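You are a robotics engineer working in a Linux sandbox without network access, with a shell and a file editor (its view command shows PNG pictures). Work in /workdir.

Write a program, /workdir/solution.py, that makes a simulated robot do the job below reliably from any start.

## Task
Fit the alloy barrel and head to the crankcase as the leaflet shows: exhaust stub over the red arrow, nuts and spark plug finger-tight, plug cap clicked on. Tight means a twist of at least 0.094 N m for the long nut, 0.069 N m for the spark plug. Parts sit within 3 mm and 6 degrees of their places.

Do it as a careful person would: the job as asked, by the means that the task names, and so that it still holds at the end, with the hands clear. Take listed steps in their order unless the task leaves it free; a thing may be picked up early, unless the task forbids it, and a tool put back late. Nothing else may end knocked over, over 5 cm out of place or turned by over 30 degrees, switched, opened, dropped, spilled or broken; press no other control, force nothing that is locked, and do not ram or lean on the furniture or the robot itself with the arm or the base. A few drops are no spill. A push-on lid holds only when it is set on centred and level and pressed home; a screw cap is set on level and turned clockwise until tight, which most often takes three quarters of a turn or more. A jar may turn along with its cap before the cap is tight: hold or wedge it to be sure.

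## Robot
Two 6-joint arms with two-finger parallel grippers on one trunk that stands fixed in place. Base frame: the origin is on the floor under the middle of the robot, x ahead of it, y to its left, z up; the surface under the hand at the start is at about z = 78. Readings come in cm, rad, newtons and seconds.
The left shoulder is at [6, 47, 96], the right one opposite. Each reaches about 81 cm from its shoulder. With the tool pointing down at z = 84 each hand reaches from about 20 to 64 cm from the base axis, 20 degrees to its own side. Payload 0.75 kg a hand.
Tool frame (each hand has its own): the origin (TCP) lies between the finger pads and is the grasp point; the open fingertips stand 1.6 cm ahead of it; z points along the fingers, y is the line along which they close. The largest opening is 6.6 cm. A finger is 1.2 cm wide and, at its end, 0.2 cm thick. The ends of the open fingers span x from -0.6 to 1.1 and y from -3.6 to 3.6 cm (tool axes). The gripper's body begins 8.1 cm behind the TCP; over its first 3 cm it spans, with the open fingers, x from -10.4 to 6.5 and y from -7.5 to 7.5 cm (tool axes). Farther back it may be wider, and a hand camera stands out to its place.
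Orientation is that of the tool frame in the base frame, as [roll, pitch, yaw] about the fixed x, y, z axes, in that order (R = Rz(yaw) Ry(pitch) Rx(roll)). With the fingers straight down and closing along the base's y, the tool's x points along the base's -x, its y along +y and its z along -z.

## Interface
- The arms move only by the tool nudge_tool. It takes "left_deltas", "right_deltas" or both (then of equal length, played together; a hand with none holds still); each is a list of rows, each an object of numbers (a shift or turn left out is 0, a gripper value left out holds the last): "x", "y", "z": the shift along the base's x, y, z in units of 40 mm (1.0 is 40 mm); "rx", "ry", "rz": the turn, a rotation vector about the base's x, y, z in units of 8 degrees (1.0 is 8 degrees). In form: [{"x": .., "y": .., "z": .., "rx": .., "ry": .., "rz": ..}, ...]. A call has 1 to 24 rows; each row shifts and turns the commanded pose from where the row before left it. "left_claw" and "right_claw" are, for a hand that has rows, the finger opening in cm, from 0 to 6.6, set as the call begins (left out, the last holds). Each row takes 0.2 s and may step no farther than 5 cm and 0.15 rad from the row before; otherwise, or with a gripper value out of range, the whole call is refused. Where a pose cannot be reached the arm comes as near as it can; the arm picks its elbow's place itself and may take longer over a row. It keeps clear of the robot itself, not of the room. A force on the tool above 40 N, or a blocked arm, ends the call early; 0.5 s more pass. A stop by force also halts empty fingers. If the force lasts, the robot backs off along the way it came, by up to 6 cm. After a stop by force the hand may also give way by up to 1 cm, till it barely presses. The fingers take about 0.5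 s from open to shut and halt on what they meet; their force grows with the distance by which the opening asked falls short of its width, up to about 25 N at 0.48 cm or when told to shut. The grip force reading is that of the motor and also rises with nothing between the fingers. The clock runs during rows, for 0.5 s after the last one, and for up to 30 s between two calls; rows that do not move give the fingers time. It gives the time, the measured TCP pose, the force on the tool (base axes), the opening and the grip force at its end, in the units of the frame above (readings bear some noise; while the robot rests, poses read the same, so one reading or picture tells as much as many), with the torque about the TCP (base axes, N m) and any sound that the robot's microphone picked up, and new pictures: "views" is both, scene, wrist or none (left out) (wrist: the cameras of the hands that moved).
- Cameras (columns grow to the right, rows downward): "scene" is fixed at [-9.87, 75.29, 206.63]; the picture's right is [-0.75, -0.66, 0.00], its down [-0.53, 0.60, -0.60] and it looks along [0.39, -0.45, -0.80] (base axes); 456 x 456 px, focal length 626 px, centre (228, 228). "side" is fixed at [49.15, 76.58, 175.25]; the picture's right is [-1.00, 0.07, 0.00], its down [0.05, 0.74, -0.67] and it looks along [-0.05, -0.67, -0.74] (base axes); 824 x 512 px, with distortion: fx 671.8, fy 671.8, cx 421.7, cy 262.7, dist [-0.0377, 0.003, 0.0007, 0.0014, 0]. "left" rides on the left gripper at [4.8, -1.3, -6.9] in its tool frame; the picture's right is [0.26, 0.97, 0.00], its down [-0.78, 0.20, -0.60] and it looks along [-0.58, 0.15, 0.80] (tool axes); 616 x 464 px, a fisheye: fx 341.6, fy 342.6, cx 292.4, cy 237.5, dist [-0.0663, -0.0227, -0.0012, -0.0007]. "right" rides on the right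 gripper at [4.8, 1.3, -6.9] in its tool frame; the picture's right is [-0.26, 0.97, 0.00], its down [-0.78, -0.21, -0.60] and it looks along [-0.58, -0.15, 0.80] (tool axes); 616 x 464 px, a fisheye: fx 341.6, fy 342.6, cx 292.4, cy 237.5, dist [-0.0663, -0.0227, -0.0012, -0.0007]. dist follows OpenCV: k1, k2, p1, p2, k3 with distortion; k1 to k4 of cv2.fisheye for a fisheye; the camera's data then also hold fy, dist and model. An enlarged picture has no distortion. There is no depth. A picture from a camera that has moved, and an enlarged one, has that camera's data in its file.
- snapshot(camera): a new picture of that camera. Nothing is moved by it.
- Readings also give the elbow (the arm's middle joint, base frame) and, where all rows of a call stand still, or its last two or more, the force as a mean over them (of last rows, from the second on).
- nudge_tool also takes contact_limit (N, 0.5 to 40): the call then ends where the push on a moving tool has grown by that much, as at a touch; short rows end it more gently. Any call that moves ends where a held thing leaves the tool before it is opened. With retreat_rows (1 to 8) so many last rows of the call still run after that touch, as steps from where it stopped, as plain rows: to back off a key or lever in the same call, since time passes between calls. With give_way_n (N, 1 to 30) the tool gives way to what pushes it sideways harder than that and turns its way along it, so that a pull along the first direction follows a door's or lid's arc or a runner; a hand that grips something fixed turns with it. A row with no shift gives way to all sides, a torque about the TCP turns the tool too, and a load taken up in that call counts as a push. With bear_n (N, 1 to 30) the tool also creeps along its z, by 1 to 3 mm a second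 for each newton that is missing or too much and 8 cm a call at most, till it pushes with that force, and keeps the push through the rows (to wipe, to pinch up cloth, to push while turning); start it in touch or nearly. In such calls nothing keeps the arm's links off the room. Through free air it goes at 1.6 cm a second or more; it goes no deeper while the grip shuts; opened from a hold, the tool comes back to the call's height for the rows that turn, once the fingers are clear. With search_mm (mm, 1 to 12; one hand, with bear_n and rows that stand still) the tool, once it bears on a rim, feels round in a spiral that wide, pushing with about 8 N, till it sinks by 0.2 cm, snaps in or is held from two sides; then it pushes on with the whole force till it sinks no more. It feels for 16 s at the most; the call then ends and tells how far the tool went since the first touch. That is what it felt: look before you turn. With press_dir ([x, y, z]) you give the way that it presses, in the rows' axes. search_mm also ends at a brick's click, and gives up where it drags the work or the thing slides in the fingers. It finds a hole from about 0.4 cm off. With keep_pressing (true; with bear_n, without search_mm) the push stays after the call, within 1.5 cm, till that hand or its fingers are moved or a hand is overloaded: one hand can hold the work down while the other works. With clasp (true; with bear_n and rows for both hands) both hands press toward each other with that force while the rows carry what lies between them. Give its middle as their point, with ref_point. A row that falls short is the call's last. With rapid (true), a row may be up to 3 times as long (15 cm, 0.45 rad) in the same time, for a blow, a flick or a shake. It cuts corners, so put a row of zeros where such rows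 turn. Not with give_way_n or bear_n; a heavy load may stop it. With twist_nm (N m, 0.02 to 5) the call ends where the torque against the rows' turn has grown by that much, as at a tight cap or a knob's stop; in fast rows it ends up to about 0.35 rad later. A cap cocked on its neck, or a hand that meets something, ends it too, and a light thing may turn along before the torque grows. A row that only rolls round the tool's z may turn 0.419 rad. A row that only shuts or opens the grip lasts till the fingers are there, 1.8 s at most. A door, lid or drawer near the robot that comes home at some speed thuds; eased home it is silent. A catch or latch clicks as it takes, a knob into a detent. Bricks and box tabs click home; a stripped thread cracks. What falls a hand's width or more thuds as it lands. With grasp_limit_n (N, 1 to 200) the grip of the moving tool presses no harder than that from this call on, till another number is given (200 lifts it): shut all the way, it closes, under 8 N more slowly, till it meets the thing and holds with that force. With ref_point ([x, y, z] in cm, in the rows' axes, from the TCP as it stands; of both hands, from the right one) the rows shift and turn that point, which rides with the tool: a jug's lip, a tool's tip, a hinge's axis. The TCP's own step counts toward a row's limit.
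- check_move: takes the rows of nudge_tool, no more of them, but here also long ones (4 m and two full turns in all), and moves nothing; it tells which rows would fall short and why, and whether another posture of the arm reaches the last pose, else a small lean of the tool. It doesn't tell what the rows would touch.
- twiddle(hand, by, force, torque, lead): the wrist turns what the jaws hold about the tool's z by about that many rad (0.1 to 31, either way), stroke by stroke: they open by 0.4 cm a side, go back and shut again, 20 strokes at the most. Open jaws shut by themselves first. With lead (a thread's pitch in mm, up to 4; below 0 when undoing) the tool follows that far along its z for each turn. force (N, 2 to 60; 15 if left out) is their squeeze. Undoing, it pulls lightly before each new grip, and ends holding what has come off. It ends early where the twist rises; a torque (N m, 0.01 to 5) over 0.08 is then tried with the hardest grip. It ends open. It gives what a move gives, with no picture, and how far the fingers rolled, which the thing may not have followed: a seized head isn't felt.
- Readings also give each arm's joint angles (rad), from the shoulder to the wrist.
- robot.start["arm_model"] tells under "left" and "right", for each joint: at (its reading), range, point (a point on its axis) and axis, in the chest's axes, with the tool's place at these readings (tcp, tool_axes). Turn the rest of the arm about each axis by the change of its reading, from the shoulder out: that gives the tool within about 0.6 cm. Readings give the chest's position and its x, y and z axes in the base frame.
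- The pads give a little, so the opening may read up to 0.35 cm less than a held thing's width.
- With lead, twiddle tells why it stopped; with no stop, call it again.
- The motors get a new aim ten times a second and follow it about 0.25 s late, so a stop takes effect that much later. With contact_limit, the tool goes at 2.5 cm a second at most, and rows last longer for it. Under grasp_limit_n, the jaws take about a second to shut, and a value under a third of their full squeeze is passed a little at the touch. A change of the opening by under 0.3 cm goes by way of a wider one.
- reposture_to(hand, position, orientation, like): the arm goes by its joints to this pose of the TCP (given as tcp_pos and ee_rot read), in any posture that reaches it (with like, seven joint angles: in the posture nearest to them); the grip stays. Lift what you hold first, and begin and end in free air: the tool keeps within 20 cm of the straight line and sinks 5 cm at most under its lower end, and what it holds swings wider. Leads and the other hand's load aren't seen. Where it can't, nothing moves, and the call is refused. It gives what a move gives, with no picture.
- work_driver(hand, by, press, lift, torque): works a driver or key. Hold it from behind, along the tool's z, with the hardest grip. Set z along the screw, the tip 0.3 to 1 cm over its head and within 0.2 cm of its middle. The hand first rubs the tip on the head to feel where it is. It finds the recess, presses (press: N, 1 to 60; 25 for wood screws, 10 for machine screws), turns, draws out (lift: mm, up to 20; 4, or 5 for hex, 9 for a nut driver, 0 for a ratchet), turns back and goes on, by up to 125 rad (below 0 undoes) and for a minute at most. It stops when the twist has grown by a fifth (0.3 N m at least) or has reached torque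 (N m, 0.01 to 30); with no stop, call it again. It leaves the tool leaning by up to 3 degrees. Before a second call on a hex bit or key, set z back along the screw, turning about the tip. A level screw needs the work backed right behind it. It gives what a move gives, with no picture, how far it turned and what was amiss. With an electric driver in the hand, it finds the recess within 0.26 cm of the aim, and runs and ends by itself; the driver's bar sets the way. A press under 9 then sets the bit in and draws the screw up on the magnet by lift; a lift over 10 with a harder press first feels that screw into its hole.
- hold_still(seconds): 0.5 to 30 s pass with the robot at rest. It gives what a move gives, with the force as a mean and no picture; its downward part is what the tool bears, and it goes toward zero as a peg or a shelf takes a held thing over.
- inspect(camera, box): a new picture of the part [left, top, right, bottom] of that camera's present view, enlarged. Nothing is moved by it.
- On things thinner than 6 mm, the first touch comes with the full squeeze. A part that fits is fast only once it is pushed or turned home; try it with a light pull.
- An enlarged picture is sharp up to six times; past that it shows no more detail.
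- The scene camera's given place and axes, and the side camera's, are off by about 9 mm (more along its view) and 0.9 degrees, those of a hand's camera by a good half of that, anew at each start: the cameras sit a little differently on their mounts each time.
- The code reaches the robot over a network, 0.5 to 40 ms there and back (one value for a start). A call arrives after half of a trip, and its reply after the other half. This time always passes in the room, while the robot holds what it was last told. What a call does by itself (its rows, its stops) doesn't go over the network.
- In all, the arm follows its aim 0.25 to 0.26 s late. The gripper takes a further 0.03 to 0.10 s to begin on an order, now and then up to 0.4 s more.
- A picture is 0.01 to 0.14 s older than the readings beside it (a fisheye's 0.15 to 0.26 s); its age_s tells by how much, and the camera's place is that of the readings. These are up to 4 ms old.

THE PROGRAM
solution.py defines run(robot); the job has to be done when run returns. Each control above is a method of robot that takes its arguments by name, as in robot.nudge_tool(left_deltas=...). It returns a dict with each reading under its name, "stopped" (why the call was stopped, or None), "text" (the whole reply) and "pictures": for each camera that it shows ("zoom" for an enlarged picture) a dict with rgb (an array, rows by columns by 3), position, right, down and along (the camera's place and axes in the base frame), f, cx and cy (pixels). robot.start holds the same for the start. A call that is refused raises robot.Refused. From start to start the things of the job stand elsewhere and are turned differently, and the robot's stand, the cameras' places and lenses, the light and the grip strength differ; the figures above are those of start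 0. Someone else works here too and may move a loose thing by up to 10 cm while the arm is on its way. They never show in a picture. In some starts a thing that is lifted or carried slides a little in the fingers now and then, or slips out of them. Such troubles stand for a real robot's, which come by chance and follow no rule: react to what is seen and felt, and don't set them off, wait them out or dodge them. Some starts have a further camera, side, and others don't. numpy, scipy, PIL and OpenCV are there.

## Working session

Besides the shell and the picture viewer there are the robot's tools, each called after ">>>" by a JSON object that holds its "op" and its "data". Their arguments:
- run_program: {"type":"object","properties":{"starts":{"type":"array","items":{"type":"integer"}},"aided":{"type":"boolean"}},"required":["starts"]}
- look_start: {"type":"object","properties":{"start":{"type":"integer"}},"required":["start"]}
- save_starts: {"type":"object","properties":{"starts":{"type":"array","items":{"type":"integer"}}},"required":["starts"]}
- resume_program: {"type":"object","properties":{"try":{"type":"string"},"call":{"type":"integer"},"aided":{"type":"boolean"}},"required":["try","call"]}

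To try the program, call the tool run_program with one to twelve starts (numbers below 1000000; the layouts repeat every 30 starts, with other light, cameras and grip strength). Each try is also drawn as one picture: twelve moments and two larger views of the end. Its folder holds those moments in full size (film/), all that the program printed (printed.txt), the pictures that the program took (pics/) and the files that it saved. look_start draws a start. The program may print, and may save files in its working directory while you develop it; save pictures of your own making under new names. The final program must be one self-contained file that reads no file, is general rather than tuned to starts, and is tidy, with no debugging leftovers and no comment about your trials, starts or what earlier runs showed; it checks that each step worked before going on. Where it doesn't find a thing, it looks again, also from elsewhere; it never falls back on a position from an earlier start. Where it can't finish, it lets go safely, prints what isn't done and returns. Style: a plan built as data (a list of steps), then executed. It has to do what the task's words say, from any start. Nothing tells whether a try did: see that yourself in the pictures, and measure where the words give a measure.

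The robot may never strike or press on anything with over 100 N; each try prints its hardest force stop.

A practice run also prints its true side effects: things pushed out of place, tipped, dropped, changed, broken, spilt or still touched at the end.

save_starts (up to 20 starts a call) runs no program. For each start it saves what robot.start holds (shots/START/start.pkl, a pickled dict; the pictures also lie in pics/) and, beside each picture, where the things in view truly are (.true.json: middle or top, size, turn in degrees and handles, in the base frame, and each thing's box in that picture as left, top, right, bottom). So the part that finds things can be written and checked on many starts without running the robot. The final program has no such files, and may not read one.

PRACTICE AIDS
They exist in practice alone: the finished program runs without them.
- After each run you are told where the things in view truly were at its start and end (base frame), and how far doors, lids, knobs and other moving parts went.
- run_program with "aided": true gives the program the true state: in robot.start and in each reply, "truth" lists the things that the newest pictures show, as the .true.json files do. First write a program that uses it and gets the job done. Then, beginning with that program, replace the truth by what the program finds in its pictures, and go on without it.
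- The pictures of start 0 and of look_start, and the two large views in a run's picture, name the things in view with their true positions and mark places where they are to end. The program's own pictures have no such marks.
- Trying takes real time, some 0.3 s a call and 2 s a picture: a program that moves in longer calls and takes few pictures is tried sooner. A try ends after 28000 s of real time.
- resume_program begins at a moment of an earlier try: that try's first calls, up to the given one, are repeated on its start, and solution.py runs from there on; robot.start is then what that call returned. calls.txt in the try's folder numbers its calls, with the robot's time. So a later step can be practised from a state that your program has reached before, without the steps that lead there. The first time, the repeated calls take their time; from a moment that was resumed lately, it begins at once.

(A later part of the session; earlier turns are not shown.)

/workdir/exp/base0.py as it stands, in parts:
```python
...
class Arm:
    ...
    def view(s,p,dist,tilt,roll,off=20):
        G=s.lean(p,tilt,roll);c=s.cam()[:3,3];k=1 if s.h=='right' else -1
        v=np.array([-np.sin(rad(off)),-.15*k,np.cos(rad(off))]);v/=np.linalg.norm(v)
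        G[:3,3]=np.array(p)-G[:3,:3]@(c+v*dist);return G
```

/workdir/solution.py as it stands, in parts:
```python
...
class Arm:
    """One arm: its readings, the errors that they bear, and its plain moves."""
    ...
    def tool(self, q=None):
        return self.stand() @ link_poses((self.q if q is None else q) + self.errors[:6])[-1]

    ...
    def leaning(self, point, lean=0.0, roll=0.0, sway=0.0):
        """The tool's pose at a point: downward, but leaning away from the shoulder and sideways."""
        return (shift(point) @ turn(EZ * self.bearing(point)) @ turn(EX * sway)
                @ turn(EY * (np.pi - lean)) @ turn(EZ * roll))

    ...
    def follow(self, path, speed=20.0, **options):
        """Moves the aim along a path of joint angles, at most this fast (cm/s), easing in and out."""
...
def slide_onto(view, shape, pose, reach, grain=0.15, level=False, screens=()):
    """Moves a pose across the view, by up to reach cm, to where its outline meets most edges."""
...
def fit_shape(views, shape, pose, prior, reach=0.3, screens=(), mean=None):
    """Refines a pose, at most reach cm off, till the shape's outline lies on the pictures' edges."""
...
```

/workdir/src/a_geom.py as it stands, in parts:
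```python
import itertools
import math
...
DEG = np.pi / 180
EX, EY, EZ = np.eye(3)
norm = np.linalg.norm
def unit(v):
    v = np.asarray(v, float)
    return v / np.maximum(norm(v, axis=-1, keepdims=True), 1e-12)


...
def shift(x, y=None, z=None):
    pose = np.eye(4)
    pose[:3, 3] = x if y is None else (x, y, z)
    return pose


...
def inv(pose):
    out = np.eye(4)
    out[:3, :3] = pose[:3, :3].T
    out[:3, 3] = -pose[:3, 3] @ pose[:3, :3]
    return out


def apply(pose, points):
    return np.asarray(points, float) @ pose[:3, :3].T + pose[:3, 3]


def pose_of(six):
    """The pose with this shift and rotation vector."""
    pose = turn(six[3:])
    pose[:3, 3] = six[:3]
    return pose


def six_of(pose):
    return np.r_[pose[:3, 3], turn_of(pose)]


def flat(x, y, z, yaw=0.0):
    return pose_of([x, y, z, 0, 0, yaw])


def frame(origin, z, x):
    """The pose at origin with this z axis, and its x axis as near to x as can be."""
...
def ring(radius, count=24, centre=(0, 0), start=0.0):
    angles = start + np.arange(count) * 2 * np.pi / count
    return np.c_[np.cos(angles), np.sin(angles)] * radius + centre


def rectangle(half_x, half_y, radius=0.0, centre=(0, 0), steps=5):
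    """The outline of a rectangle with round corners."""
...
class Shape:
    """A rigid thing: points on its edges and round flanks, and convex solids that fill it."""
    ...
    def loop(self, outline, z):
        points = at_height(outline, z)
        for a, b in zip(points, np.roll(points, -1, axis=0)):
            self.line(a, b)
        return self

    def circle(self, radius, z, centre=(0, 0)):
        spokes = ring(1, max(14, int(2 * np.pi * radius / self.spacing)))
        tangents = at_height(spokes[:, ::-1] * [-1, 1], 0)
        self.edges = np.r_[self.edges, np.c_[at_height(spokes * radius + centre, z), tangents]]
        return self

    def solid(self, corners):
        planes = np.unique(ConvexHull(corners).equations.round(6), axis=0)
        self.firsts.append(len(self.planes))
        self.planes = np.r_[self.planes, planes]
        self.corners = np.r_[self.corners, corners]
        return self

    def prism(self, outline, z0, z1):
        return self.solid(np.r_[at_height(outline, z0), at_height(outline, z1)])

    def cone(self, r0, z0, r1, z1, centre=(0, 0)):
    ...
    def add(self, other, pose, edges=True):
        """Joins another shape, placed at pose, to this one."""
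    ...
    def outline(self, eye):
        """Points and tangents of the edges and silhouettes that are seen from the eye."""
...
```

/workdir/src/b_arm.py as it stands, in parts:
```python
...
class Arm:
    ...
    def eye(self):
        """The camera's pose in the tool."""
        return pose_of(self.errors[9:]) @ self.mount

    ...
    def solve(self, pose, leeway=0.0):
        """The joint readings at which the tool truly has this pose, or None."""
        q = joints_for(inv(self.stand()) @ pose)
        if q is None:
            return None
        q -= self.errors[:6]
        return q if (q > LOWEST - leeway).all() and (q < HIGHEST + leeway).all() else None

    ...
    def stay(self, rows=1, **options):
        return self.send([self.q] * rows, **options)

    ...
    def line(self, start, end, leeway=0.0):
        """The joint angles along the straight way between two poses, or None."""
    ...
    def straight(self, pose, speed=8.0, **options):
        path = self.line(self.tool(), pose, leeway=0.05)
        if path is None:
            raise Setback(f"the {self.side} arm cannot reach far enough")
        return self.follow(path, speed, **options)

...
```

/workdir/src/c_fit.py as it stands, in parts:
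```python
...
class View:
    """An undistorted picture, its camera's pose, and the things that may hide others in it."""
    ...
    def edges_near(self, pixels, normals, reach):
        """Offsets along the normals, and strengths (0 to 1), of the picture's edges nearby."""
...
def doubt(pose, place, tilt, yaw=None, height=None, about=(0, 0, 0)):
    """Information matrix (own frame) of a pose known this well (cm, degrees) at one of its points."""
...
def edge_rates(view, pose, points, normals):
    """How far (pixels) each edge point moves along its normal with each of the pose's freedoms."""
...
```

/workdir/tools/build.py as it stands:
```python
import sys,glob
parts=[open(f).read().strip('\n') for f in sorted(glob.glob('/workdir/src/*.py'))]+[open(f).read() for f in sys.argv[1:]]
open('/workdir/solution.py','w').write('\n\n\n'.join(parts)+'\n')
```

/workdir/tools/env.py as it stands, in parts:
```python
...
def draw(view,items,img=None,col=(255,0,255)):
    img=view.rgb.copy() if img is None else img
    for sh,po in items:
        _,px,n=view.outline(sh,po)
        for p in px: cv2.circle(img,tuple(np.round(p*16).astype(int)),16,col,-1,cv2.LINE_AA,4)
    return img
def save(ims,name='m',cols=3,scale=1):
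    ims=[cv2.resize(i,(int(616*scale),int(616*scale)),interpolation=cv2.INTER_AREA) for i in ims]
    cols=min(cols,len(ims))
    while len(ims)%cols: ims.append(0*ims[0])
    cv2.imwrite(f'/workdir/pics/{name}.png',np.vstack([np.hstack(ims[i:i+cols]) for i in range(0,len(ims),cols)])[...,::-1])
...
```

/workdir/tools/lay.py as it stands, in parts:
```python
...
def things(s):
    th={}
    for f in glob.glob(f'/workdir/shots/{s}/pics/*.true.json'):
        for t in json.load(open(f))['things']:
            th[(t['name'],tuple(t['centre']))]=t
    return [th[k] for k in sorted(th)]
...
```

View /workdir/pics/m.png

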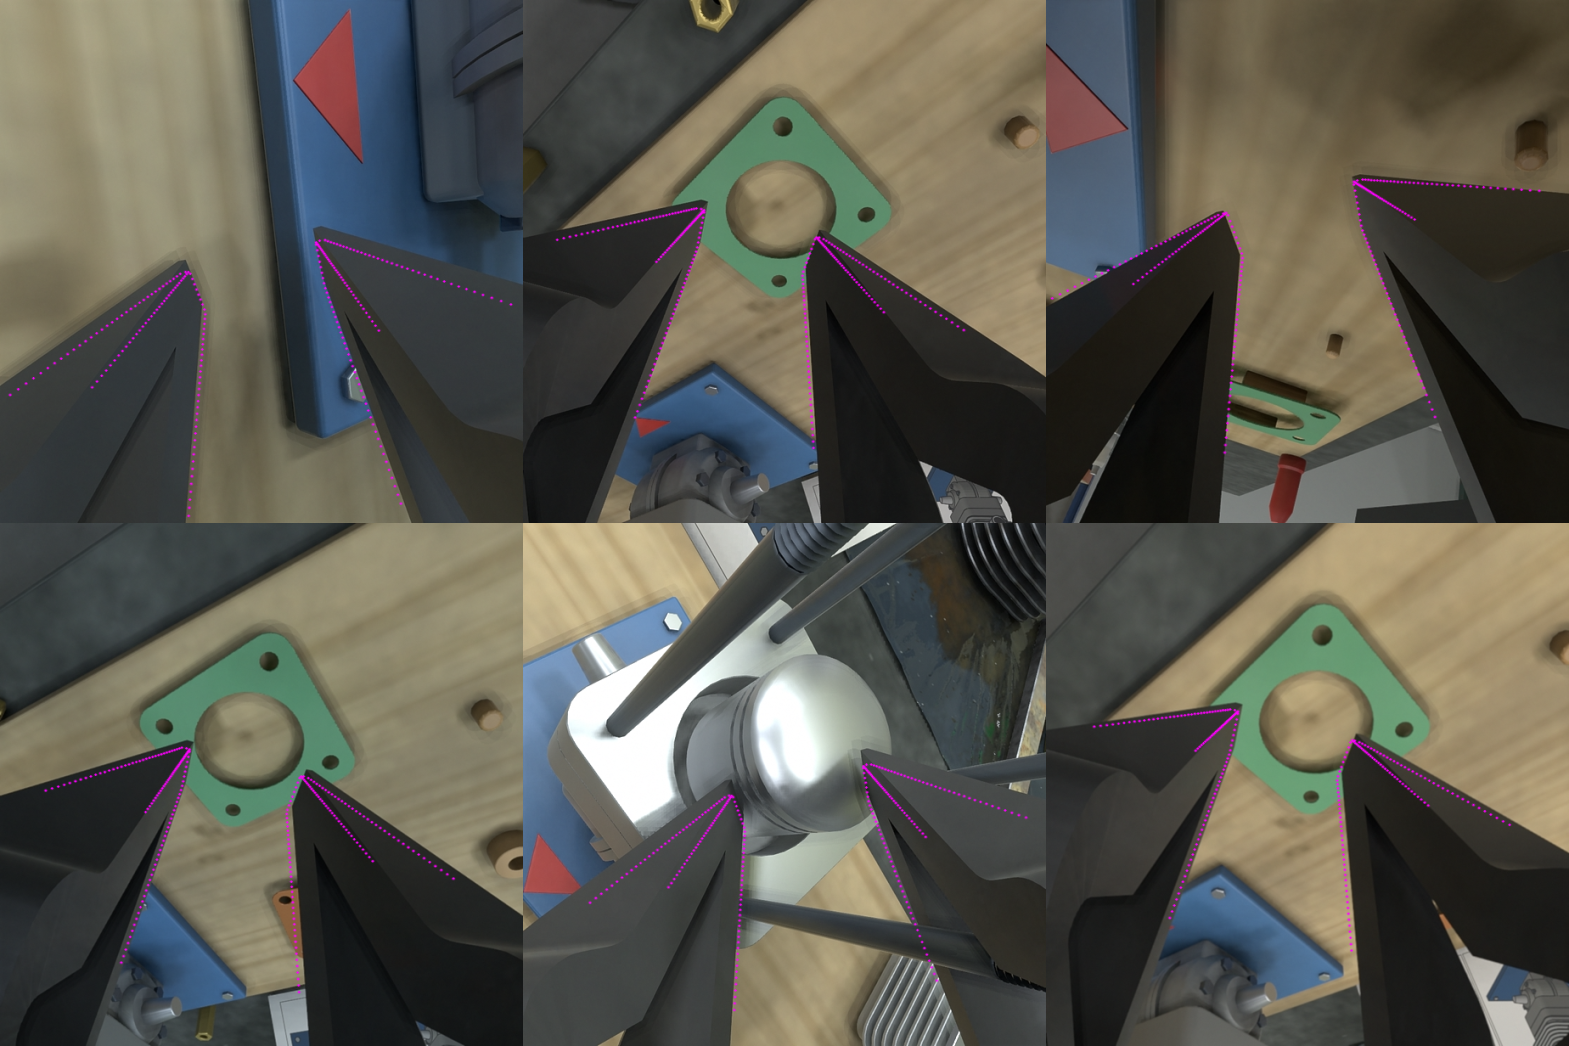

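```bash
cd /workdir; export OMP_NUM_THREADS=1 OPENBLAS_NUM_THREADS=1; cat >> tools/env.py <<'E'
import inspect as _i
from scipy.spatial import cKDTree
def bundle(fn,groups,fixed=(),iters=8,sig0=4,**init):
    """groups: list of [views,pose,prior]; fn(view,**par)"""
    par={k:v.default for k,v in list(_i.signature(fn).parameters.items())[1:]};par.update(init)
    names=[k for k in par if k not in fixed];n=len(names);means=[g[1].copy() for g in groups];N=n+6*len(groups)
    for it in range(iters):
        sig=max(.9,sig0*.7**it);H=np.zeros((N,N));H[:n,:n]=30*np.eye(n);g0=np.zeros(N);rows=[]
        for i,(views,po,prior) in enumerate(groups):
            sl=slice(n+6*i,n+6*i+6);H[sl,sl]=prior;g0[sl]=-prior@six_of(inv(means[i])@po)
            for v in views:
                pts,px,nr=v.outline(fn(v,**par),po)
                if len(pts)<5: continue
                J=np.zeros((len(pts),N));J[:,sl]=edge_rates(v,po,pts,nr)
                for j,k in enumerate(names):
                    p2,px2,_=v.outline(fn(v,**{**par,k:par[k]+1e-6}),po)
                    if len(p2)!=len(pts):
                        d,ix=cKDTree(p2).query(pts);px2=np.where(d[:,None]<1e-4,px2[ix],px)
                    J[:,j]=((px2-px)*nr).sum(1)/1e-6
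                o,s=v.edges_near(px,nr,int(2.5*sig+2));rows.append((J,o,s))
        J,o,s=map(np.concatenate,zip(*rows));x=np.zeros(N)
        for _ in range(8):
            m=s*np.exp(-.5*((o-(J@x)[:,None])/sig)**2);m/=m.sum(1,keepdims=True)+.1
            A=J.T@(J*m.sum(1,keepdims=True))/sig**2+H;x=np.linalg.solve(A,J.T@(m*o).sum(1)/sig**2+g0)
        for j,k in enumerate(names): par[k]+=x[j]
        for i,g in enumerate(groups): g[1]=g[1]@pose_of(x[n+6*i:n+6*i+6])
    sd=np.sqrt(np.diag(np.linalg.inv(A)))
    print(fn.__name__,', '.join(f'{k}={par[k]:.3f}'+(f'(±{sd[j]:.2f})' if sd[j]>.015 else '') for j,k in enumerate(names)),'match',m.sum(1).mean().round(2))
    return par,np.array([six_of(inv(a)@g[1]) for a,g in zip(means,groups)])*[1,1,1,57.3,57.3,57.3]
E
cat > exp/d11.py <<'E'
exec(open('/workdir/tools/env.py').read())
def fingers(v,x0=-.25,x1=.75,s0=.305,s1=.25,splay=.1,t0=.15,so=.37,y0=0.,tip=1.6,g=1.,hx=.3,hd=2.):
    s=Shape(.12);w=v.w*g
    for k in(1,-1):
        c=lambda d,x,out: [x0-s0*d if x==0 else x1+s1*d,k*(w/2+y0+(t0+so*d if out else splay*d)),tip-d]
        s.solid(np.array([c(d,x,o) for d in(0,5) for x in(0,1) for o in(0,1)]))
        s.line(c(0,0,0),c(0,1,0)).line(c(0,0,1),c(0,1,1)).line(c(0,1,0),c(0,1,1)).line(c(0,0,0),c(4,0,0)).line(c(0,1,0),c(4,1,0)).line(c(0,1,1),c(4,1,1))
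    return s
sets=pickle.load(open('exp/fsets.pkl','rb'));G=[]
for X,C,F in sets:
    V=[View(z,C) for z in F]
    for v,z in zip(V,F): v.w=z['w']
    G.append([V,np.eye(4),doubt(np.eye(4),.04,.1,.5,.06)*30])
par,d=bundle(fingers,G,iters=10,sig0=10);print(d)
save([draw(g[0][k],[(fingers(g[0][k],**par),g[1])]) for g,k in zip(G,(0,1,2,3,1,0))],'m',3,.85)
E
python exp/d11.py
```

```text
fingers x0=-0.097, x1=0.900, s0=0.370, s1=0.192, splay=0.106, t0=0.168, so=0.459, y0=-0.008, tip=1.500(±0.02), g=0.989, hx=0.300(±0.18), hd=2.000(±0.18) match 0.84
[[ 0.04  0.02  0.05  0.04 -0.   -0.07]
 [-0.02  0.02  0.02  0.   -0.01  0.03]
 [-0.07  0.   -0.18  0.02  0.04 -0.61]
 [-0.    0.05 -0.04 -0.   -0.   -0.38]
 [ 0.08  0.03  0.2   0.03 -0.04  0.5 ]
 [-0.03  0.05 -0.04  0.01 -0.   -0.31]]
```

View /workdir/pics/m.png

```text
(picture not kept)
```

```bash
cd /workdir; export OMP_NUM_THREADS=1 OPENBLAS_NUM_THREADS=1; sed -i 's/par,d=bundle(fingers,G,iters=10,sig0=10)/par,d=bundle(fingers,G,fixed=("g","tip","hx","hd"),iters=7,sig0=5,x0=-.16,x1=.85,s0=.37,s1=.19,so=.46)/' exp/d11.py; python exp/d11.py
cat > exp/v6.py <<'E'
exec(open('/workdir/tools/env.py').read())
sys.path.insert(0,'tools');import lay
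sR,sL=np.array([6,-47]),np.array([6,47])
for s in range(30):
    th=lay.things(s);g=lambda n:[t for t in th if t['name']==n]
    b=np.array(g('engine parts board')[0]['centre'][:2]);f=lambda t:'%d,%d'%tuple(np.round(t['centre'][:2]))
    c=g('crankcase')[0]
    print(s,'B',f(g('engine parts board')[0]),'CC',f(c),int(c['yaw']),'d%d'%norm(c['centre'][:2]-sR),'bar',*map(f,g('alloy barrel')),'hd',*map(f,g('cylinder head')),'n',*map(f,g('long nut')),'sp',*map(f,g('spark plug')),'cap',*map(f,g('plug cap')),'far%d'%max(min(norm(t['centre'][:2]-sR),norm(t['centre'][:2]-sL)) for t in g('long nut')+g('plug cap')+g('spark plug')+g('copper head gasket')))
E
python exp/v6.py
```

```text
fingers x0=-0.151, x1=0.856, s0=0.369, s1=0.192, splay=0.106, t0=0.169, so=0.458, y0=-0.008 match 0.84
[[ 0.04  0.01  0.04  0.04 -0.   -0.07]
 [-0.02  0.03  0.02 -0.   -0.01  0.04]
 [-0.06 -0.01 -0.19  0.02  0.04 -0.61]
 [-0.    0.06 -0.05 -0.01 -0.   -0.38]
 [ 0.07  0.03  0.2   0.03 -0.04  0.5 ]
 [-0.03  0.06 -0.04  0.01 -0.   -0.31]]
0 B 54,-11 CC 59,-11 -90 d64 bar 58,-27 hd 42,-37 n 38,-14 39,-4 64,14 68,-13 sp 55,20 cap 45,16 far70
1 B 49,-1 CC 56,-4 12 d65 bar 55,-22 hd 40,-30 n 34,25 39,6 40,-20 40,25 sp 43,34 cap 34,33 far57
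2 B 44,-6 CC 56,-11 93 d61 bar 57,-27 hd 32,-23 n 29,0 45,-9 50,20 54,28 sp 40,28 cap 34,28 far56
3 B 49,4 CC 54,4 -90 d70 bar 60,-18 hd 39,-24 n 34,26 36,-6 44,30 56,-6 sp 40,40 cap 54,29 far64
4 B 49,4 CC 56,0 13 d69 bar 58,-21 hd 42,-16 n 32,13 43,-7 47,35 56,31 sp 50,39 cap 39,10 far55
5 B 44,-11 CC 49,-11 -90 d56 bar 60,-31 hd 36,-29 n 31,23 38,-40 39,-13 40,-6 sp 54,22 cap 28,6 far60
6 B 48,3 CC 59,-7 176 d66 bar 58,-25 hd 38,-17 n 33,-2 41,4 43,-6 44,-3 sp 46,34 cap 56,33 far58
7 B 44,-6 CC 49,-6 -90 d59 bar 60,-29 hd 37,-21 n 28,-7 29,-13 56,-18 60,-7 sp 31,25 cap 36,21 far67
8 B 49,4 CC 54,4 -90 d70 bar 60,-23 hd 39,-18 n 33,9 41,-7 45,13 61,14 sp 58,29 cap 33,20 far64
9 B 49,4 CC 52,3 70 d68 bar 65,-18 hd 39,-23 n 37,31 40,13 46,30 64,6 sp 49,37 cap 34,12 far70
10 B 49,-11 CC 54,-11 -90 d60 bar 60,-29 hd 42,-39 n 33,-31 37,-5 38,23 64,-10 sp 54,20 cap 42,20 far68
11 B 44,-8 CC 49,-8 -91 d57 bar 57,-29 hd 36,-37 n 27,-3 32,20 37,-7 45,-28 sp 54,30 cap 38,29 far57
12 B 49,-11 CC 54,-11 -90 d60 bar 61,-34 hd 44,-37 n 32,-5 34,-13 38,-7 45,-17 sp 49,23 cap 40,17 far63
13 B 49,4 CC 54,4 -90 d70 bar 59,-16 hd 41,-25 n 33,-12 37,-2 38,32 50,30 sp 60,29 cap 59,33 far56
14 B 49,-1 CC 62,-6 -130 d69 bar 63,-26 hd 44,-28 n 33,-6 33,18 37,25 55,6 sp 43,32 cap 40,0 far63
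15 B 54,-11 CC 57,-10 -69 d62 bar 62,-40 hd 44,-40 n 39,3 43,22 46,15 61,-22 sp 52,23 cap 64,24 far67
16 B 49,1 CC 54,1 -90 d67 bar 55,-26 hd 41,-19 n 36,30 36,-1 43,-10 55,-8 sp 42,4 cap 40,38 far62
17 B 44,-6 CC 49,-6 -90 d59 bar 53,-26 hd 34,-33 n 28,-20 40,-3 44,30 48,24 sp 31,21 cap 51,30 far56
18 B 44,-6 CC 49,-6 -90 d59 bar 52,-22 hd 34,-22 n 28,-1 30,-14 39,-6 59,-12 sp 45,23 cap 28,-5 far63
19 B 49,-1 CC 54,-1 -90 d66 bar 59,-30 hd 38,-22 n 34,5 35,-6 58,-11 64,1 sp 51,35 cap 36,29 far74
20 B 49,-1 CC 54,-1 -90 d66 bar 62,-28 hd 42,-21 n 33,-4 34,27 44,-11 64,-15 sp 44,3 cap 50,30 far66
21 B 49,4 CC 54,4 -90 d70 bar 61,-15 hd 40,-24 n 35,12 41,-16 50,32 52,-21 sp 37,35 cap 41,39 far55
22 B 44,-11 CC 48,-16 91 d52 bar 59,-35 hd 36,-38 n 28,4 30,-6 48,-5 59,-23 sp 53,25 cap 45,23 far60
23 B 49,4 CC 54,4 -90 d70 bar 60,-23 hd 42,-16 n 34,10 40,-25 42,7 65,-5 sp 41,12 cap 40,32 far72
24 B 44,-16 CC 60,-21 -166 d59 bar 58,-39 hd 38,-34 n 28,7 32,-17 44,11 48,-42 sp 51,20 cap 52,11 far63
25 B 54,-11 CC 59,-11 -90 d64 bar 62,-37 hd 43,-29 n 42,-4 54,15 56,-21 66,14 sp 39,4 cap 61,14 far68
26 B 49,3 CC 64,-3 35 d72 bar 57,-26 hd 38,-26 n 32,6 35,-4 38,-10 43,-14 sp 57,31 cap 40,28 far55
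27 B 54,-1 CC 59,-1 -90 d70 bar 65,-20 hd 47,-21 n 38,12 41,7 41,-12 48,30 sp 50,35 cap 44,33 far62
28 B 49,-16 CC 54,-16 -90 d57 bar 58,-36 hd 42,-43 n 33,11 38,-11 42,-24 64,-23 sp 56,16 cap 49,20 far67
29 B 44,-6 CC 49,-6 -90 d59 bar 56,-28 hd 35,-34 n 28,3 28,15 34,-12 50,28 sp 38,24 cap 54,28 far56
```

```bash
cd /workdir
cat > src/d_shapes.py <<'E'
# ---------------------------------------------------------------- shapes of the hand and the parts

TABLE, BOARD_TOP = 78.0, 79.2
BOARD_HALF = np.array([13.5, 31.5])
STUDS = rectangle(2.8, 2.8)
DECK, STUD_TOP, PISTON_TOP = 10.5, 19.85, 14.7
TIP = 1.6               # the fingertips, ahead of the tool's origin


def finger_corners(opening, depth):
    """The four corners of one finger's cross-section, this far behind its tip."""
    inner, outer = 0.106 * depth, min(0.165 + 0.458 * depth, 2.1 + 0.106 * depth)
    back, front = max(-0.15 - 0.369 * depth, -2.8), 0.856 + 0.192 * depth + 0.5 * (depth > 5.5)
    return np.array([[x, opening / 2 + y, TIP - depth] for x in (back, front) for y in (inner, outer)])


def fingers(opening):
    shape = Shape(0.12)
    for mirror in ([1, 1, 1], [1, -1, 1]):
        tip, middle, knee, root = (finger_corners(opening, d) * mirror for d in (0, 4, 5, 7.5))
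        shape.solid(np.r_[tip, knee]).solid(np.r_[knee, root])
        shape.line(tip[0], tip[2]).line(tip[1], tip[3]).line(tip[2], tip[3])
        for k in (0, 3):
            shape.line(tip[k], middle[k])
    return shape


@functools.lru_cache(64)
def hand_balls(opening, outward):
    """Balls (middle, radius) that cover the hand."""
    balls = [[x, y, -10, 2.1] for x in (-1.6, 1.6) for y in np.linspace(-6, 6, 7)]
    balls += [[5.4, -1.4 * outward, -7.8, 1.9], [-8.2, 0, -13, 3.7], [-4.5, 0, -13, 2.2]]
    balls += [[0, 0, z, 3.6] for z in (-13.5, -17, -20)]
    for depth in (0, 0.5, 1, 1.6, 2.3, 3.1, 4, 5, 6, 7, 8.3):
        a, b, c, d = finger_corners(opening, depth)
        count = int(norm(a - c) / 0.9) + 2
        for x, y, z in np.r_[np.linspace(a, c, count), np.linspace(b, d, count)]:
            balls += [[x, y, z, 0.04 * depth], [x, -y, z, 0.04 * depth]]
    return np.array(balls)


def plate(half, corner, z0, z1, bore=None):
    """A square plate with round corners and a hole for each stud."""
    shape = Shape(0.3).loop(rectangle(half, half, corner), z1)
    for stud in STUDS:
        shape.circle(0.39, z1, stud)
    if bore:
        shape.circle(bore, z1)
    return shape.prism(rectangle(half, half, corner, steps=3), z0, z1)


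def hexagon(across, z0, z1):
    """A hexagon with two flats facing along y."""
    corners = ring(across / 3 ** 0.5, 6)
    shape = Shape(0.12).loop(corners, z0).loop(corners, z1).prism(corners, z0, z1)
    for corner in corners:
        shape.line([*corner, z0], [*corner, z1])
    return shape


def crankcase_shape():
    foot, deck = rectangle(7.46, 6.77), rectangle(3.9, 3.9, 1.0)
    shape = Shape(0.35).loop(foot, 0.87).loop(foot, 0).prism(foot, 0, 0.87)
    shape.loop(np.array([[1.655, -4.74], [-1.655, -4.74], [0, -6.58]]), 0.87)
    for bolt in rectangle(6.4, 5.7):
        shape.circle(0.39, 1.15, bolt)
    shape.prism(rectangle(3.5, 4.2), 0.87, 6.57).prism(rectangle(3.9, 3.9, 1.0, steps=3), 6.57, DECK)
    shape.loop(deck, DECK).loop(deck, 6.57).circle(2.52, DECK)
    shape.cone(1.99, DECK, 1.99, 14.0).prism(ring(1.6, 10), 14.0, PISTON_TOP)
    for stud in STUDS:
        shape.cone(0.258, DECK, 0.258, STUD_TOP - 0.15, stud).circle(0.19, STUD_TOP - 0.05, stud)
    for side in (1, -1):
        shaft = Shape(0.2).cone(0.75, 4.8, 0.59, 6.19).circle(0.59, 6.19).prism(ring(1.6, 8), 3, 4.8)
        shape.add(shaft, frame([0, 0, 4.83], side * EX, EZ))
    return shape


def barrel_shape():
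    shape = plate(4.67, 1.55, 7.67, 8.0, bore=2.06)
    for z in 2.87 + 0.718 * np.arange(7):
        shape.add(Shape(0.6).loop(rectangle(4.68, 4.68, 1.55), z + 0.08), np.eye(4))
        shape.prism(rectangle(4.68, 4.68, 1.55, steps=3), z - 0.08, z + 0.08)
    flange = rectangle(3.95, 3.95, 1.1, steps=3)
    shape.loop(flange, 1.38).prism(flange, 1.38, 2.02).prism(ring(3.3, 8), 2, 7.7)
    stub = Shape(0.15).cone(1.34, 5.0, 1.34, 6.89).circle(1.34, 6.89).prism(ring(1.34, 10), 3, 5)
    return shape.prism(ring(2.4, 12), 0, 1.4).add(stub, frame([0, 0, 4.14], -EY, EX))


def head_shape():
    shape = plate(4.695, 1.6, 0, 1.147).loop(rectangle(4.695, 4.695, 1.6), 0)
    shape.cone(1.066, 1.147, 1.066, 1.784).circle(1.066, 1.784).circle(0.53, 1.784)
    fins = [(x, side * 3.145, 1.425) for x in (-1.295, 0, 1.295) for side in (1, -1)]
    fins += [(side * x, 0, half) for x, half in ((2.8, 1.49), (4.347, 3.285)) for side in (1, -1)]
    for x, y, half in fins:
        outline = rectangle(0.116, half, centre=(x, y))
        shape.loop(outline, 2.94).prism(outline, 1.147, 2.94)
    return shape


def nut_shape():
    return hexagon(1.3, 0, 3.0).circle(0.34, 0).circle(0.34, 3.0)


def plug_shape():
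    shape = hexagon(1.6, 2.0, 2.9).cone(0.5, 0, 0.5, 1.2).cone(0.8, 1.2, 0.8, 2.0).circle(0.8, 1.2)
    shape.cone(0.57, 2.9, 0.57, 5.3).circle(0.57, 2.9).cone(0.57, 5.3, 0.44, 5.6).circle(0.44, 5.6)
    return shape.cone(0.29, 5.6, 0.29, 6.3).circle(0.25, 6.35)


def cap_shape():
    shape = Shape(0.12).cone(1.0, 0, 1.0, 0.8).circle(1.0, 0).circle(1.0, 0.8)
    return shape.cone(0.86, 0.8, 0.86, 3.7).cone(0.86, 3.7, 0.45, 4.7).circle(0.45, 4.7)
E
cat > src/f_calibrate.py <<'E'
# ---------------------------------------------------------------- the errors of the arms' readings

def spread_of(fit):
    """The information of a fit, cut down to what pictures and readings are good for."""
    spread = 9 * np.linalg.inv(fit.information + np.eye(6)) + np.diag([0.03] * 3 + [0.002] * 3) ** 2
    return np.linalg.inv(spread)


def carried_by(pose):
    """How a pose changes, in its own frame, when the frame that it is given in shifts and turns."""
    rates = np.kron(np.eye(2), pose[:3, :3].T)
    rates[:3, 3:] = pose[:3, :3].T @ np.cross(np.eye(3), pose[:3, 3]).T
    return rates


class Calibration:
    """Finds the arms' errors from how their cameras see the fingers and things that stand still."""

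    def __init__(self, arms):
        self.arms = arms
        self.marks = {}         # thing -> its pose, and the height at which it would lie level
        self.sightings = []

    def note(self, arm, view, fit, mark=None, level=None):
        """Notes a sighting of a mark or, without one, of the arm's own fingers."""
        if mark is not None and mark not in self.marks:
            self.marks[mark] = [fit.pose, level]
        self.sightings.append((arm, arm.q, mark, inv(view.pose) @ fit.pose, spread_of(fit)))

    def terms(self, size):
        """For each thing known: how it changes with the unknowns, how far off it is, its weight."""
        columns = {mark: 15 * len(self.arms) + 6 * k for k, mark in enumerate(self.marks)}
        for arm, q, mark, seen, weight in self.sightings:
            rates, first, pose = np.zeros((6, size)), 15 * self.arms.index(arm), arm.eye() @ seen
            rates[:, first + 9:first + 15] = carried_by(pose)
            if mark is not None:
                place = arm.tool(q) @ pose
                rates[:, first:first + 9] = (np.kron(np.eye(2), place[:3, :3].T)
                                             @ np.c_[arm.rates(pose[:3, 3], q), np.eye(6, 3)])
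                rates[:, columns[mark]:columns[mark] + 6] = -np.eye(6)
                pose = inv(self.marks[mark][0]) @ place
            yield rates, six_of(pose), weight
        for mark, (pose, level) in self.marks.items():
            if level is not None:
                rates = np.zeros((3, size))
                rates[:, columns[mark] + 2:columns[mark] + 5] = np.eye(3)
                yield (rates, np.array([pose[2, 3] - level, pose[2, 1], -pose[2, 0]]),
                       np.diag([0.03 ** -2, 0.002 ** -2, 0.002 ** -2]))

    def solve(self):
        known = 15 * len(self.arms)
        size = known + 6 * len(self.marks)
        usual = np.r_[np.array([1, 1, 1, 3, 3, 3]) * DEG, [0.6] * 6, [0.6 * DEG] * 3]
        stiffness = np.r_[np.tile(usual ** -2, len(self.arms)), np.full(size - known, 1e-4)]
        for tolerance in (1e5, 1e4, 1e3, 200, 50, 20, 20, 20):
            information = np.diag(stiffness)
            pull = stiffness * np.concatenate([arm.errors for arm in self.arms] + [np.zeros(size - known)])
            self.misses = []
            for rates, miss, weight in self.terms(size):
                self.misses.append(miss @ weight @ miss)
                weighted = rates.T @ weight / (1 + self.misses[-1] / tolerance)
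                information += weighted @ rates
                pull += weighted @ miss
            step = -np.linalg.solve(information, pull)
            for arm, change in zip(self.arms, step[:known].reshape(-1, 15)):
                arm.errors = arm.errors + change
            for entry, change in zip(self.marks.values(), step[known:].reshape(-1, 6)):
                entry[0] = entry[0] @ pose_of(change)
E
sed -i 's/^import itertools$/import functools\nimport itertools/' src/a_geom.py
cat > exp/e10.py <<'E'
import pickle,os,time
np.set_printoptions(suppress=True,linewidth=190,precision=2)
SH={'crankcase':crankcase_shape(),'base gasket':plate(3.891,.99,0,.1,2.551),'copper head gasket':plate(3.585,.8,0,.1,2.096),'cylinder head':head_shape()}
def viewpose(arm,target,dist,lean,roll,sway=0,off=20*DEG):
    G=arm.leaning(target,lean,roll,sway);v=unit([-np.sin(off),.12*arm.outward,np.cos(off)])
    G[:3,3]=target-G[:3,:3]@(arm.eye()[:3,3]+v*dist);return G
def lowest(arm,q):
    b=hand_balls(6.6,arm.outward);return (apply(arm.tool(q),b[:,:3])[:,2]-b[:,3]).min()
def run(robot):
    R,L=Arm(robot,'right'),Arm(robot,'left');rng=np.random.default_rng(0);log=[];cal=Calibration([R,L])
    truth={}
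    def tr(r):
        for t in r.get('truth',[]): truth.setdefault((t['name'],round(t['centre'][0]),round(t['centre'][1])),t)
    tr(robot.start)
    home={a:a.solve(a.leaning([30,34*a.outward,113],5*DEG)) for a in (R,L)}
    def look(a,p,r,tag):
        v=a.look(p,r)
        if v: log.append(dict(rgb=v.rgb,f=v.f,cx=v.centre[0]+.5,cy=v.centre[1]+.5,tag=tag,hand=a.side,q=a.q,w=a.opening,pose=v.pose,p=np.array(p)))
        return v
    def go(a,q):
        ok=all(lowest(a,x)>103 for x in np.linspace(a.q,q,10))
        a.follow([q] if ok else [np.r_[(a.q[0]+q[0])/2,home[a][1:5],(a.q[5]+q[5])/2],q])
    for a in (R,L): a.straight(shift(0,0,max(1,111-a.tool()[2,3]))@a.tool(),15);a.follow([home[a]])
    def best(v,sh,po,reach):
        fs=[]
        for k in range(5):
            p=po@pose_of(np.r_[rng.normal(0,.4,3),rng.normal(0,2*DEG,3)]*(k>0))
            p,_=slide_onto(v,sh,p,reach,.25);f=fit_shape([v],sh,p,doubt(p,2,5),.5);fs.append(fit_shape([v],sh,f.pose,doubt(p,2,5),.2))
            if fs[-1].share>.88: break
        return max(fs,key=lambda f:f.share)
    def mark(n):
        if n in cal.marks: return cal.marks[n][0]
        t=[t for t in truth.values() if t['name']==n][0];return flat(*t['centre'][:2],t['foot_top_z'][0],t['yaw']*DEG)
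    def sight(a,n,wide):
        po=mark(n);v=look(a,apply(po,[0,0,8 if n=='crankcase' else 0]),(11 if n=='crankcase' else 5.5)+wide,n)
        if v is None: return
        f=best(v,SH[n],po,1+wide);log[-1]['share']=f.share;log[-1]['rel']=inv(v.pose)@f.pose
        if f.share>.72 and f.count>80: cal.note(a,v,f,n,None if n=='cylinder head' else 79.2 if n=='crankcase' else 80.0);cal.solve()
        return round(f.share,2)
    for a in (R,L):
        for k,p in enumerate([(38,-36),(58,-34),(57,-11),(37,-12)]):
            p=np.array([p[0],p[1]*-a.outward-2*(a is L),79.]);E=a.errors;a.errors=0*E
            for lean in range(-5,50,5):
                q=a.solve(viewpose(a,p,41+max(lean,0)*.3,lean*DEG,0,0,17*DEG))
                if q is not None and lowest(a,q)>106: break
            go(a,q);look(a,p,19,'tile');a.errors=E
        V=[]
        for w in (2.0,6.0):
            a.stay(2,claw=w);v=look(a,apply(a.tool(),[.4,0,1]),4.5,'fingers');v.pose=a.eye();v.screens=[];sh=fingers(a.opening);fs=[]
            for dz in (-1,-.5,0,.5,1):
                p,_=slide_onto(v,sh,shift(dz*v.pose[:3,2]),1.6,.06);f=fit_shape([v],sh,p,doubt(p,.5,.6),.2);fs.append(fit_shape([v],sh,f.pose,doubt(p,.5,.6),.06))
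            f=max(fs,key=lambda f:f.share);log[-1]['share']=f.share
            if f.share>.7: cal.note(a,v,f);cal.solve()
        a.stay(1,claw=6.6)
        names=['crankcase','cylinder head'] if a is R else ['base gasket','copper head gasket']
        names=[n for n in names if any(t['name']==n for t in truth.values())]
        done=[a.q];sh=[]
        for k in range(10):
            n=names[k%len(names)];C=[]
            for _ in range(1500):
                G=viewpose(a,apply(mark(n),[0,0,6*(n=='crankcase')]),rng.uniform(28,45),rng.uniform(-.4,1.2),rng.uniform(-2.9,2.9),rng.uniform(-.5,.5));q=a.solve(G)
                if q is not None and abs(q[3])<1.2 and q[4]>.5 and lowest(a,q)>105 and unit((G@a.eye())[:3,3]-mark(n)[:3,3])[2]>.68: C.append(q)
                if len(C)>40: break
            if not C: continue
            q=max(C,key=lambda q:min(norm((q-d)*[3,3,3,1.5,1.5,1]) for d in done));done.append(q);go(a,q)
            sh.append(sight(a,n,4 if k<4 else 1))
            if k in(4,7): sh.append(sight(a,'base gasket' if a is R else 'crankcase',3))
        print(a.side,np.array(sh,float),a.errors*np.r_[[57.3]*6,[1]*6,[57.3]*3])
        for t in list(truth.values()):
            p=np.array(t['centre'])
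            if t['name'] in('long nut','plug cap','spark plug','alloy barrel') and (p[1]>0)==(a is L):
              for l0,d in ((-10,33),(25,36)):
                for lean in range(l0,60,5):
                    q=a.solve(viewpose(a,p,d,lean*DEG,0))
                    if q is not None and lowest(a,q)>103: go(a,q);look(a,p,7 if 'bar' in t['name'] else 4,t['name']);break
        a.follow([np.r_[a.q[0],home[a][1:]],home[a]])
    print(np.array(cal.misses).round())
    pickle.dump(dict(log=log,truth=list(truth.values()),arms={a.side:(a.shoulder,a.mount,a.errors) for a in (R,L)},marks=cal.marks,sightings=[(s[0].side,)+s[1:] for s in cal.sightings]),open('log.pkl','wb'))
E
python tools/build.py exp/e10.py; python -c "exec(open('solution.py').read())"
```

```text
(no output)
```

>>> {"op": "run_program", "data": {"starts": [120,121], "aided": true}}

```text
start 120: the program crashed; ended at 3 s after 2 calls; force stops 0; side effects: none; picture: runs/010_start120/film.png
truly, at the start (base frame, cm): crankcase middle [59.0, -11.0, 89.2], turned -90.0 degrees; base gasket middle [46.2, 6.5, 80.1], turned -84.0 degrees; alloy barrel middle [58.2, -27.4, 83.2], turned -105.0 degrees; copper head gasket middle [60.0, 6.0, 80.0], turned -98.0 degrees; cylinder head middle [42.5, -37.3, 80.7], turned -2.0 degrees; long nut middle [38.0, -14.2, 79.5], turned 158.0 degrees; long nut middle [39.1, -3.5, 78.7], turned 32.0 degrees; long nut middle [64.3, 13.9, 80.7], turned 166.0 degrees; long nut middle [68.4, -13.2, 79.5], turned 88.0 degrees; spark plug middle [55.1, 20.2, 82.4], turned 76.0 degrees; plug cap middle [45.2, 16.5, 81.7], turned -70.0 degrees; engine parts board middle [54.0, -11.0, 79.3], turned -90.0 degrees
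truly, at the end (base frame, cm): crankcase middle [59.0, -11.0, 89.2], turned -90.0 degrees; base gasket middle [46.2, 6.5, 80.1], turned -84.0 degrees; alloy barrel middle [58.2, -27.4, 83.2], turned -105.0 degrees; copper head gasket middle [60.0, 6.0, 80.0], turned -98.0 degrees; cylinder head middle [42.5, -37.3, 80.7], turned -2.0 degrees; long nut middle [38.0, -14.2, 79.5], turned 158.0 degrees; long nut middle [39.1, -3.5, 78.7], turned 32.0 degrees; long nut middle [64.3, 13.9, 80.7], turned 166.0 degrees; long nut middle [68.4, -13.2, 79.5], turned 88.0 degrees; spark plug middle [55.1, 20.2, 82.4], turned 76.0 degrees; plug cap middle [45.2, 16.5, 81.7], turned -70.0 degrees; engine parts board middle [54.0, -11.0, 79.3], turned -90.0 degrees
Traceback (most recent call last):
  File "solution.py", line 792, in run
    for a in (R,L): a.straight(shift(0,0,max(1,111-a.tool()[2,3]))@a.tool(),15);a.follow([home[a]])
                    ~~~~~~~~~~^^^^^^^^^^^^^^^^^^^^^^^^^^^^^^^^^^^^^^^^^^^^^^^^^
  File "solution.py", line 386, in straight
    raise Setback(f"the {self.side} arm cannot reach far enough")
<run_path>.Setback: the left arm cannot reach far enough

start 121: the program ran to its end; ended at 177 s after 101 calls; force stops 0; side effects: none; picture: runs/010_start121/film.png
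truly, at the start (base frame, cm): crankcase middle [55.9, -4.4, 89.2], turned 12.0 degrees; base gasket middle [41.2, 16.5, 80.1], turned -84.0 degrees; alloy barrel middle [55.2, -21.7, 83.2], turned 0.0 degrees; copper head gasket middle [55.0, 16.0, 80.0], turned -98.0 degrees; cylinder head middle [40.3, -30.5, 80.7], turned 53.0 degrees; long nut middle [40.4, 25.1, 80.7], turned -127.0 degrees; long nut middle [39.6, -19.5, 80.7], turned -128.0 degrees; long nut middle [33.7, 24.7, 78.6], turned -127.0 degrees; long nut middle [38.8, 5.7, 80.7], turned -169.0 degrees; spark plug middle [42.6, 33.9, 81.2], turned 73.0 degrees; plug cap middle [33.9, 33.2, 79.0], turned 50.0 degrees; engine parts board middle [49.0, -1.0, 79.3], turned -90.0 degrees
truly, at the end (base frame, cm): crankcase middle [55.9, -4.4, 89.2], turned 12.0 degrees; base gasket middle [41.2, 16.5, 80.1], turned -84.0 degrees; alloy barrel middle [55.2, -21.7, 83.2], turned 0.0 degrees; copper head gasket middle [55.0, 16.0, 80.0], turned -98.0 degrees; cylinder head middle [40.3, -30.5, 80.7], turned 53.0 degrees; long nut middle [40.4, 25.1, 80.7], turned -127.0 degrees; long nut middle [39.6, -19.5, 80.7], turned -128.0 degrees; long nut middle [33.7, 24.7, 78.6], turned -127.0 degrees; long nut middle [38.8, 5.7, 80.7], turned -169.0 degrees; spark plug middle [42.6, 33.9, 81.2], turned 73.0 degrees; plug cap middle [33.9, 33.2, 79.0], turned 50.0 degrees; vice jaw middle [32.0, -64.0, 85.0], slid to 0.0 (shut 0.0, open 8.0); vice screw bar middle [24.5, -64.0, 82.6], turned to 0.0 degrees (shut 0.0, open 200.0)
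truly, parts that move: vice jaw slides from 0 (shut) to 80 (open) mm: 0 at the start, 0 to 0 on the way, 0 at the end; vice screw bar turns from 0 (shut) to 200 (open) degrees: 0 at the start, 0 to 0 on the way, 0 at the end
right [0.9  0.97 0.88 0.96 0.92 1.   0.96 0.9  0.9  0.99 0.95 0.83] [-0.56  0.33 -0.55 -3.22  0.79  0.55 -0.03 -0.17 -0.47  0.06 -0.81 -0.1  -0.13 -0.57  0.05]
left [1.   1.   1.   0.99 1.    nan 1.   1.   1.   0.9  1.   1.  ] [-0.43  0.09 -0.57  2.24 -0.04 -0.59  0.18 -0.69 -0.46 -0.87  0.29  1.39  0.35  0.21 -0.32]
[  2.   0.  90.  39.   8.  13.  31.   8.  29.   5.   8.   4.   5.  11.   4.   1.  15. 107.  23.  12. 180.  13.  35.  20.   5.  14.  19.  13.   5.   2.]
```

```bash
cd /workdir; python - <<'E'
s=open('exp/e10.py').read()
s=s.replace("a.straight(shift(0,0,max(1,111-a.tool()[2,3]))@a.tool(),15);a.follow([home[a]])","a.follow([np.r_[a.q[0],home[a][1:5],a.q[5]],home[a]])")
s=s.replace("    print(np.array(cal.misses).round())\n","").replace("print(a.side,np.array(sh,float),a.errors*np.r_[[57.3]*6,[1]*6,[57.3]*3])","print(a.side,np.array(sh,float))")
open('exp/e10.py','w').write(s)
E
python tools/build.py exp/e10.py
```

```text
(no output)
```

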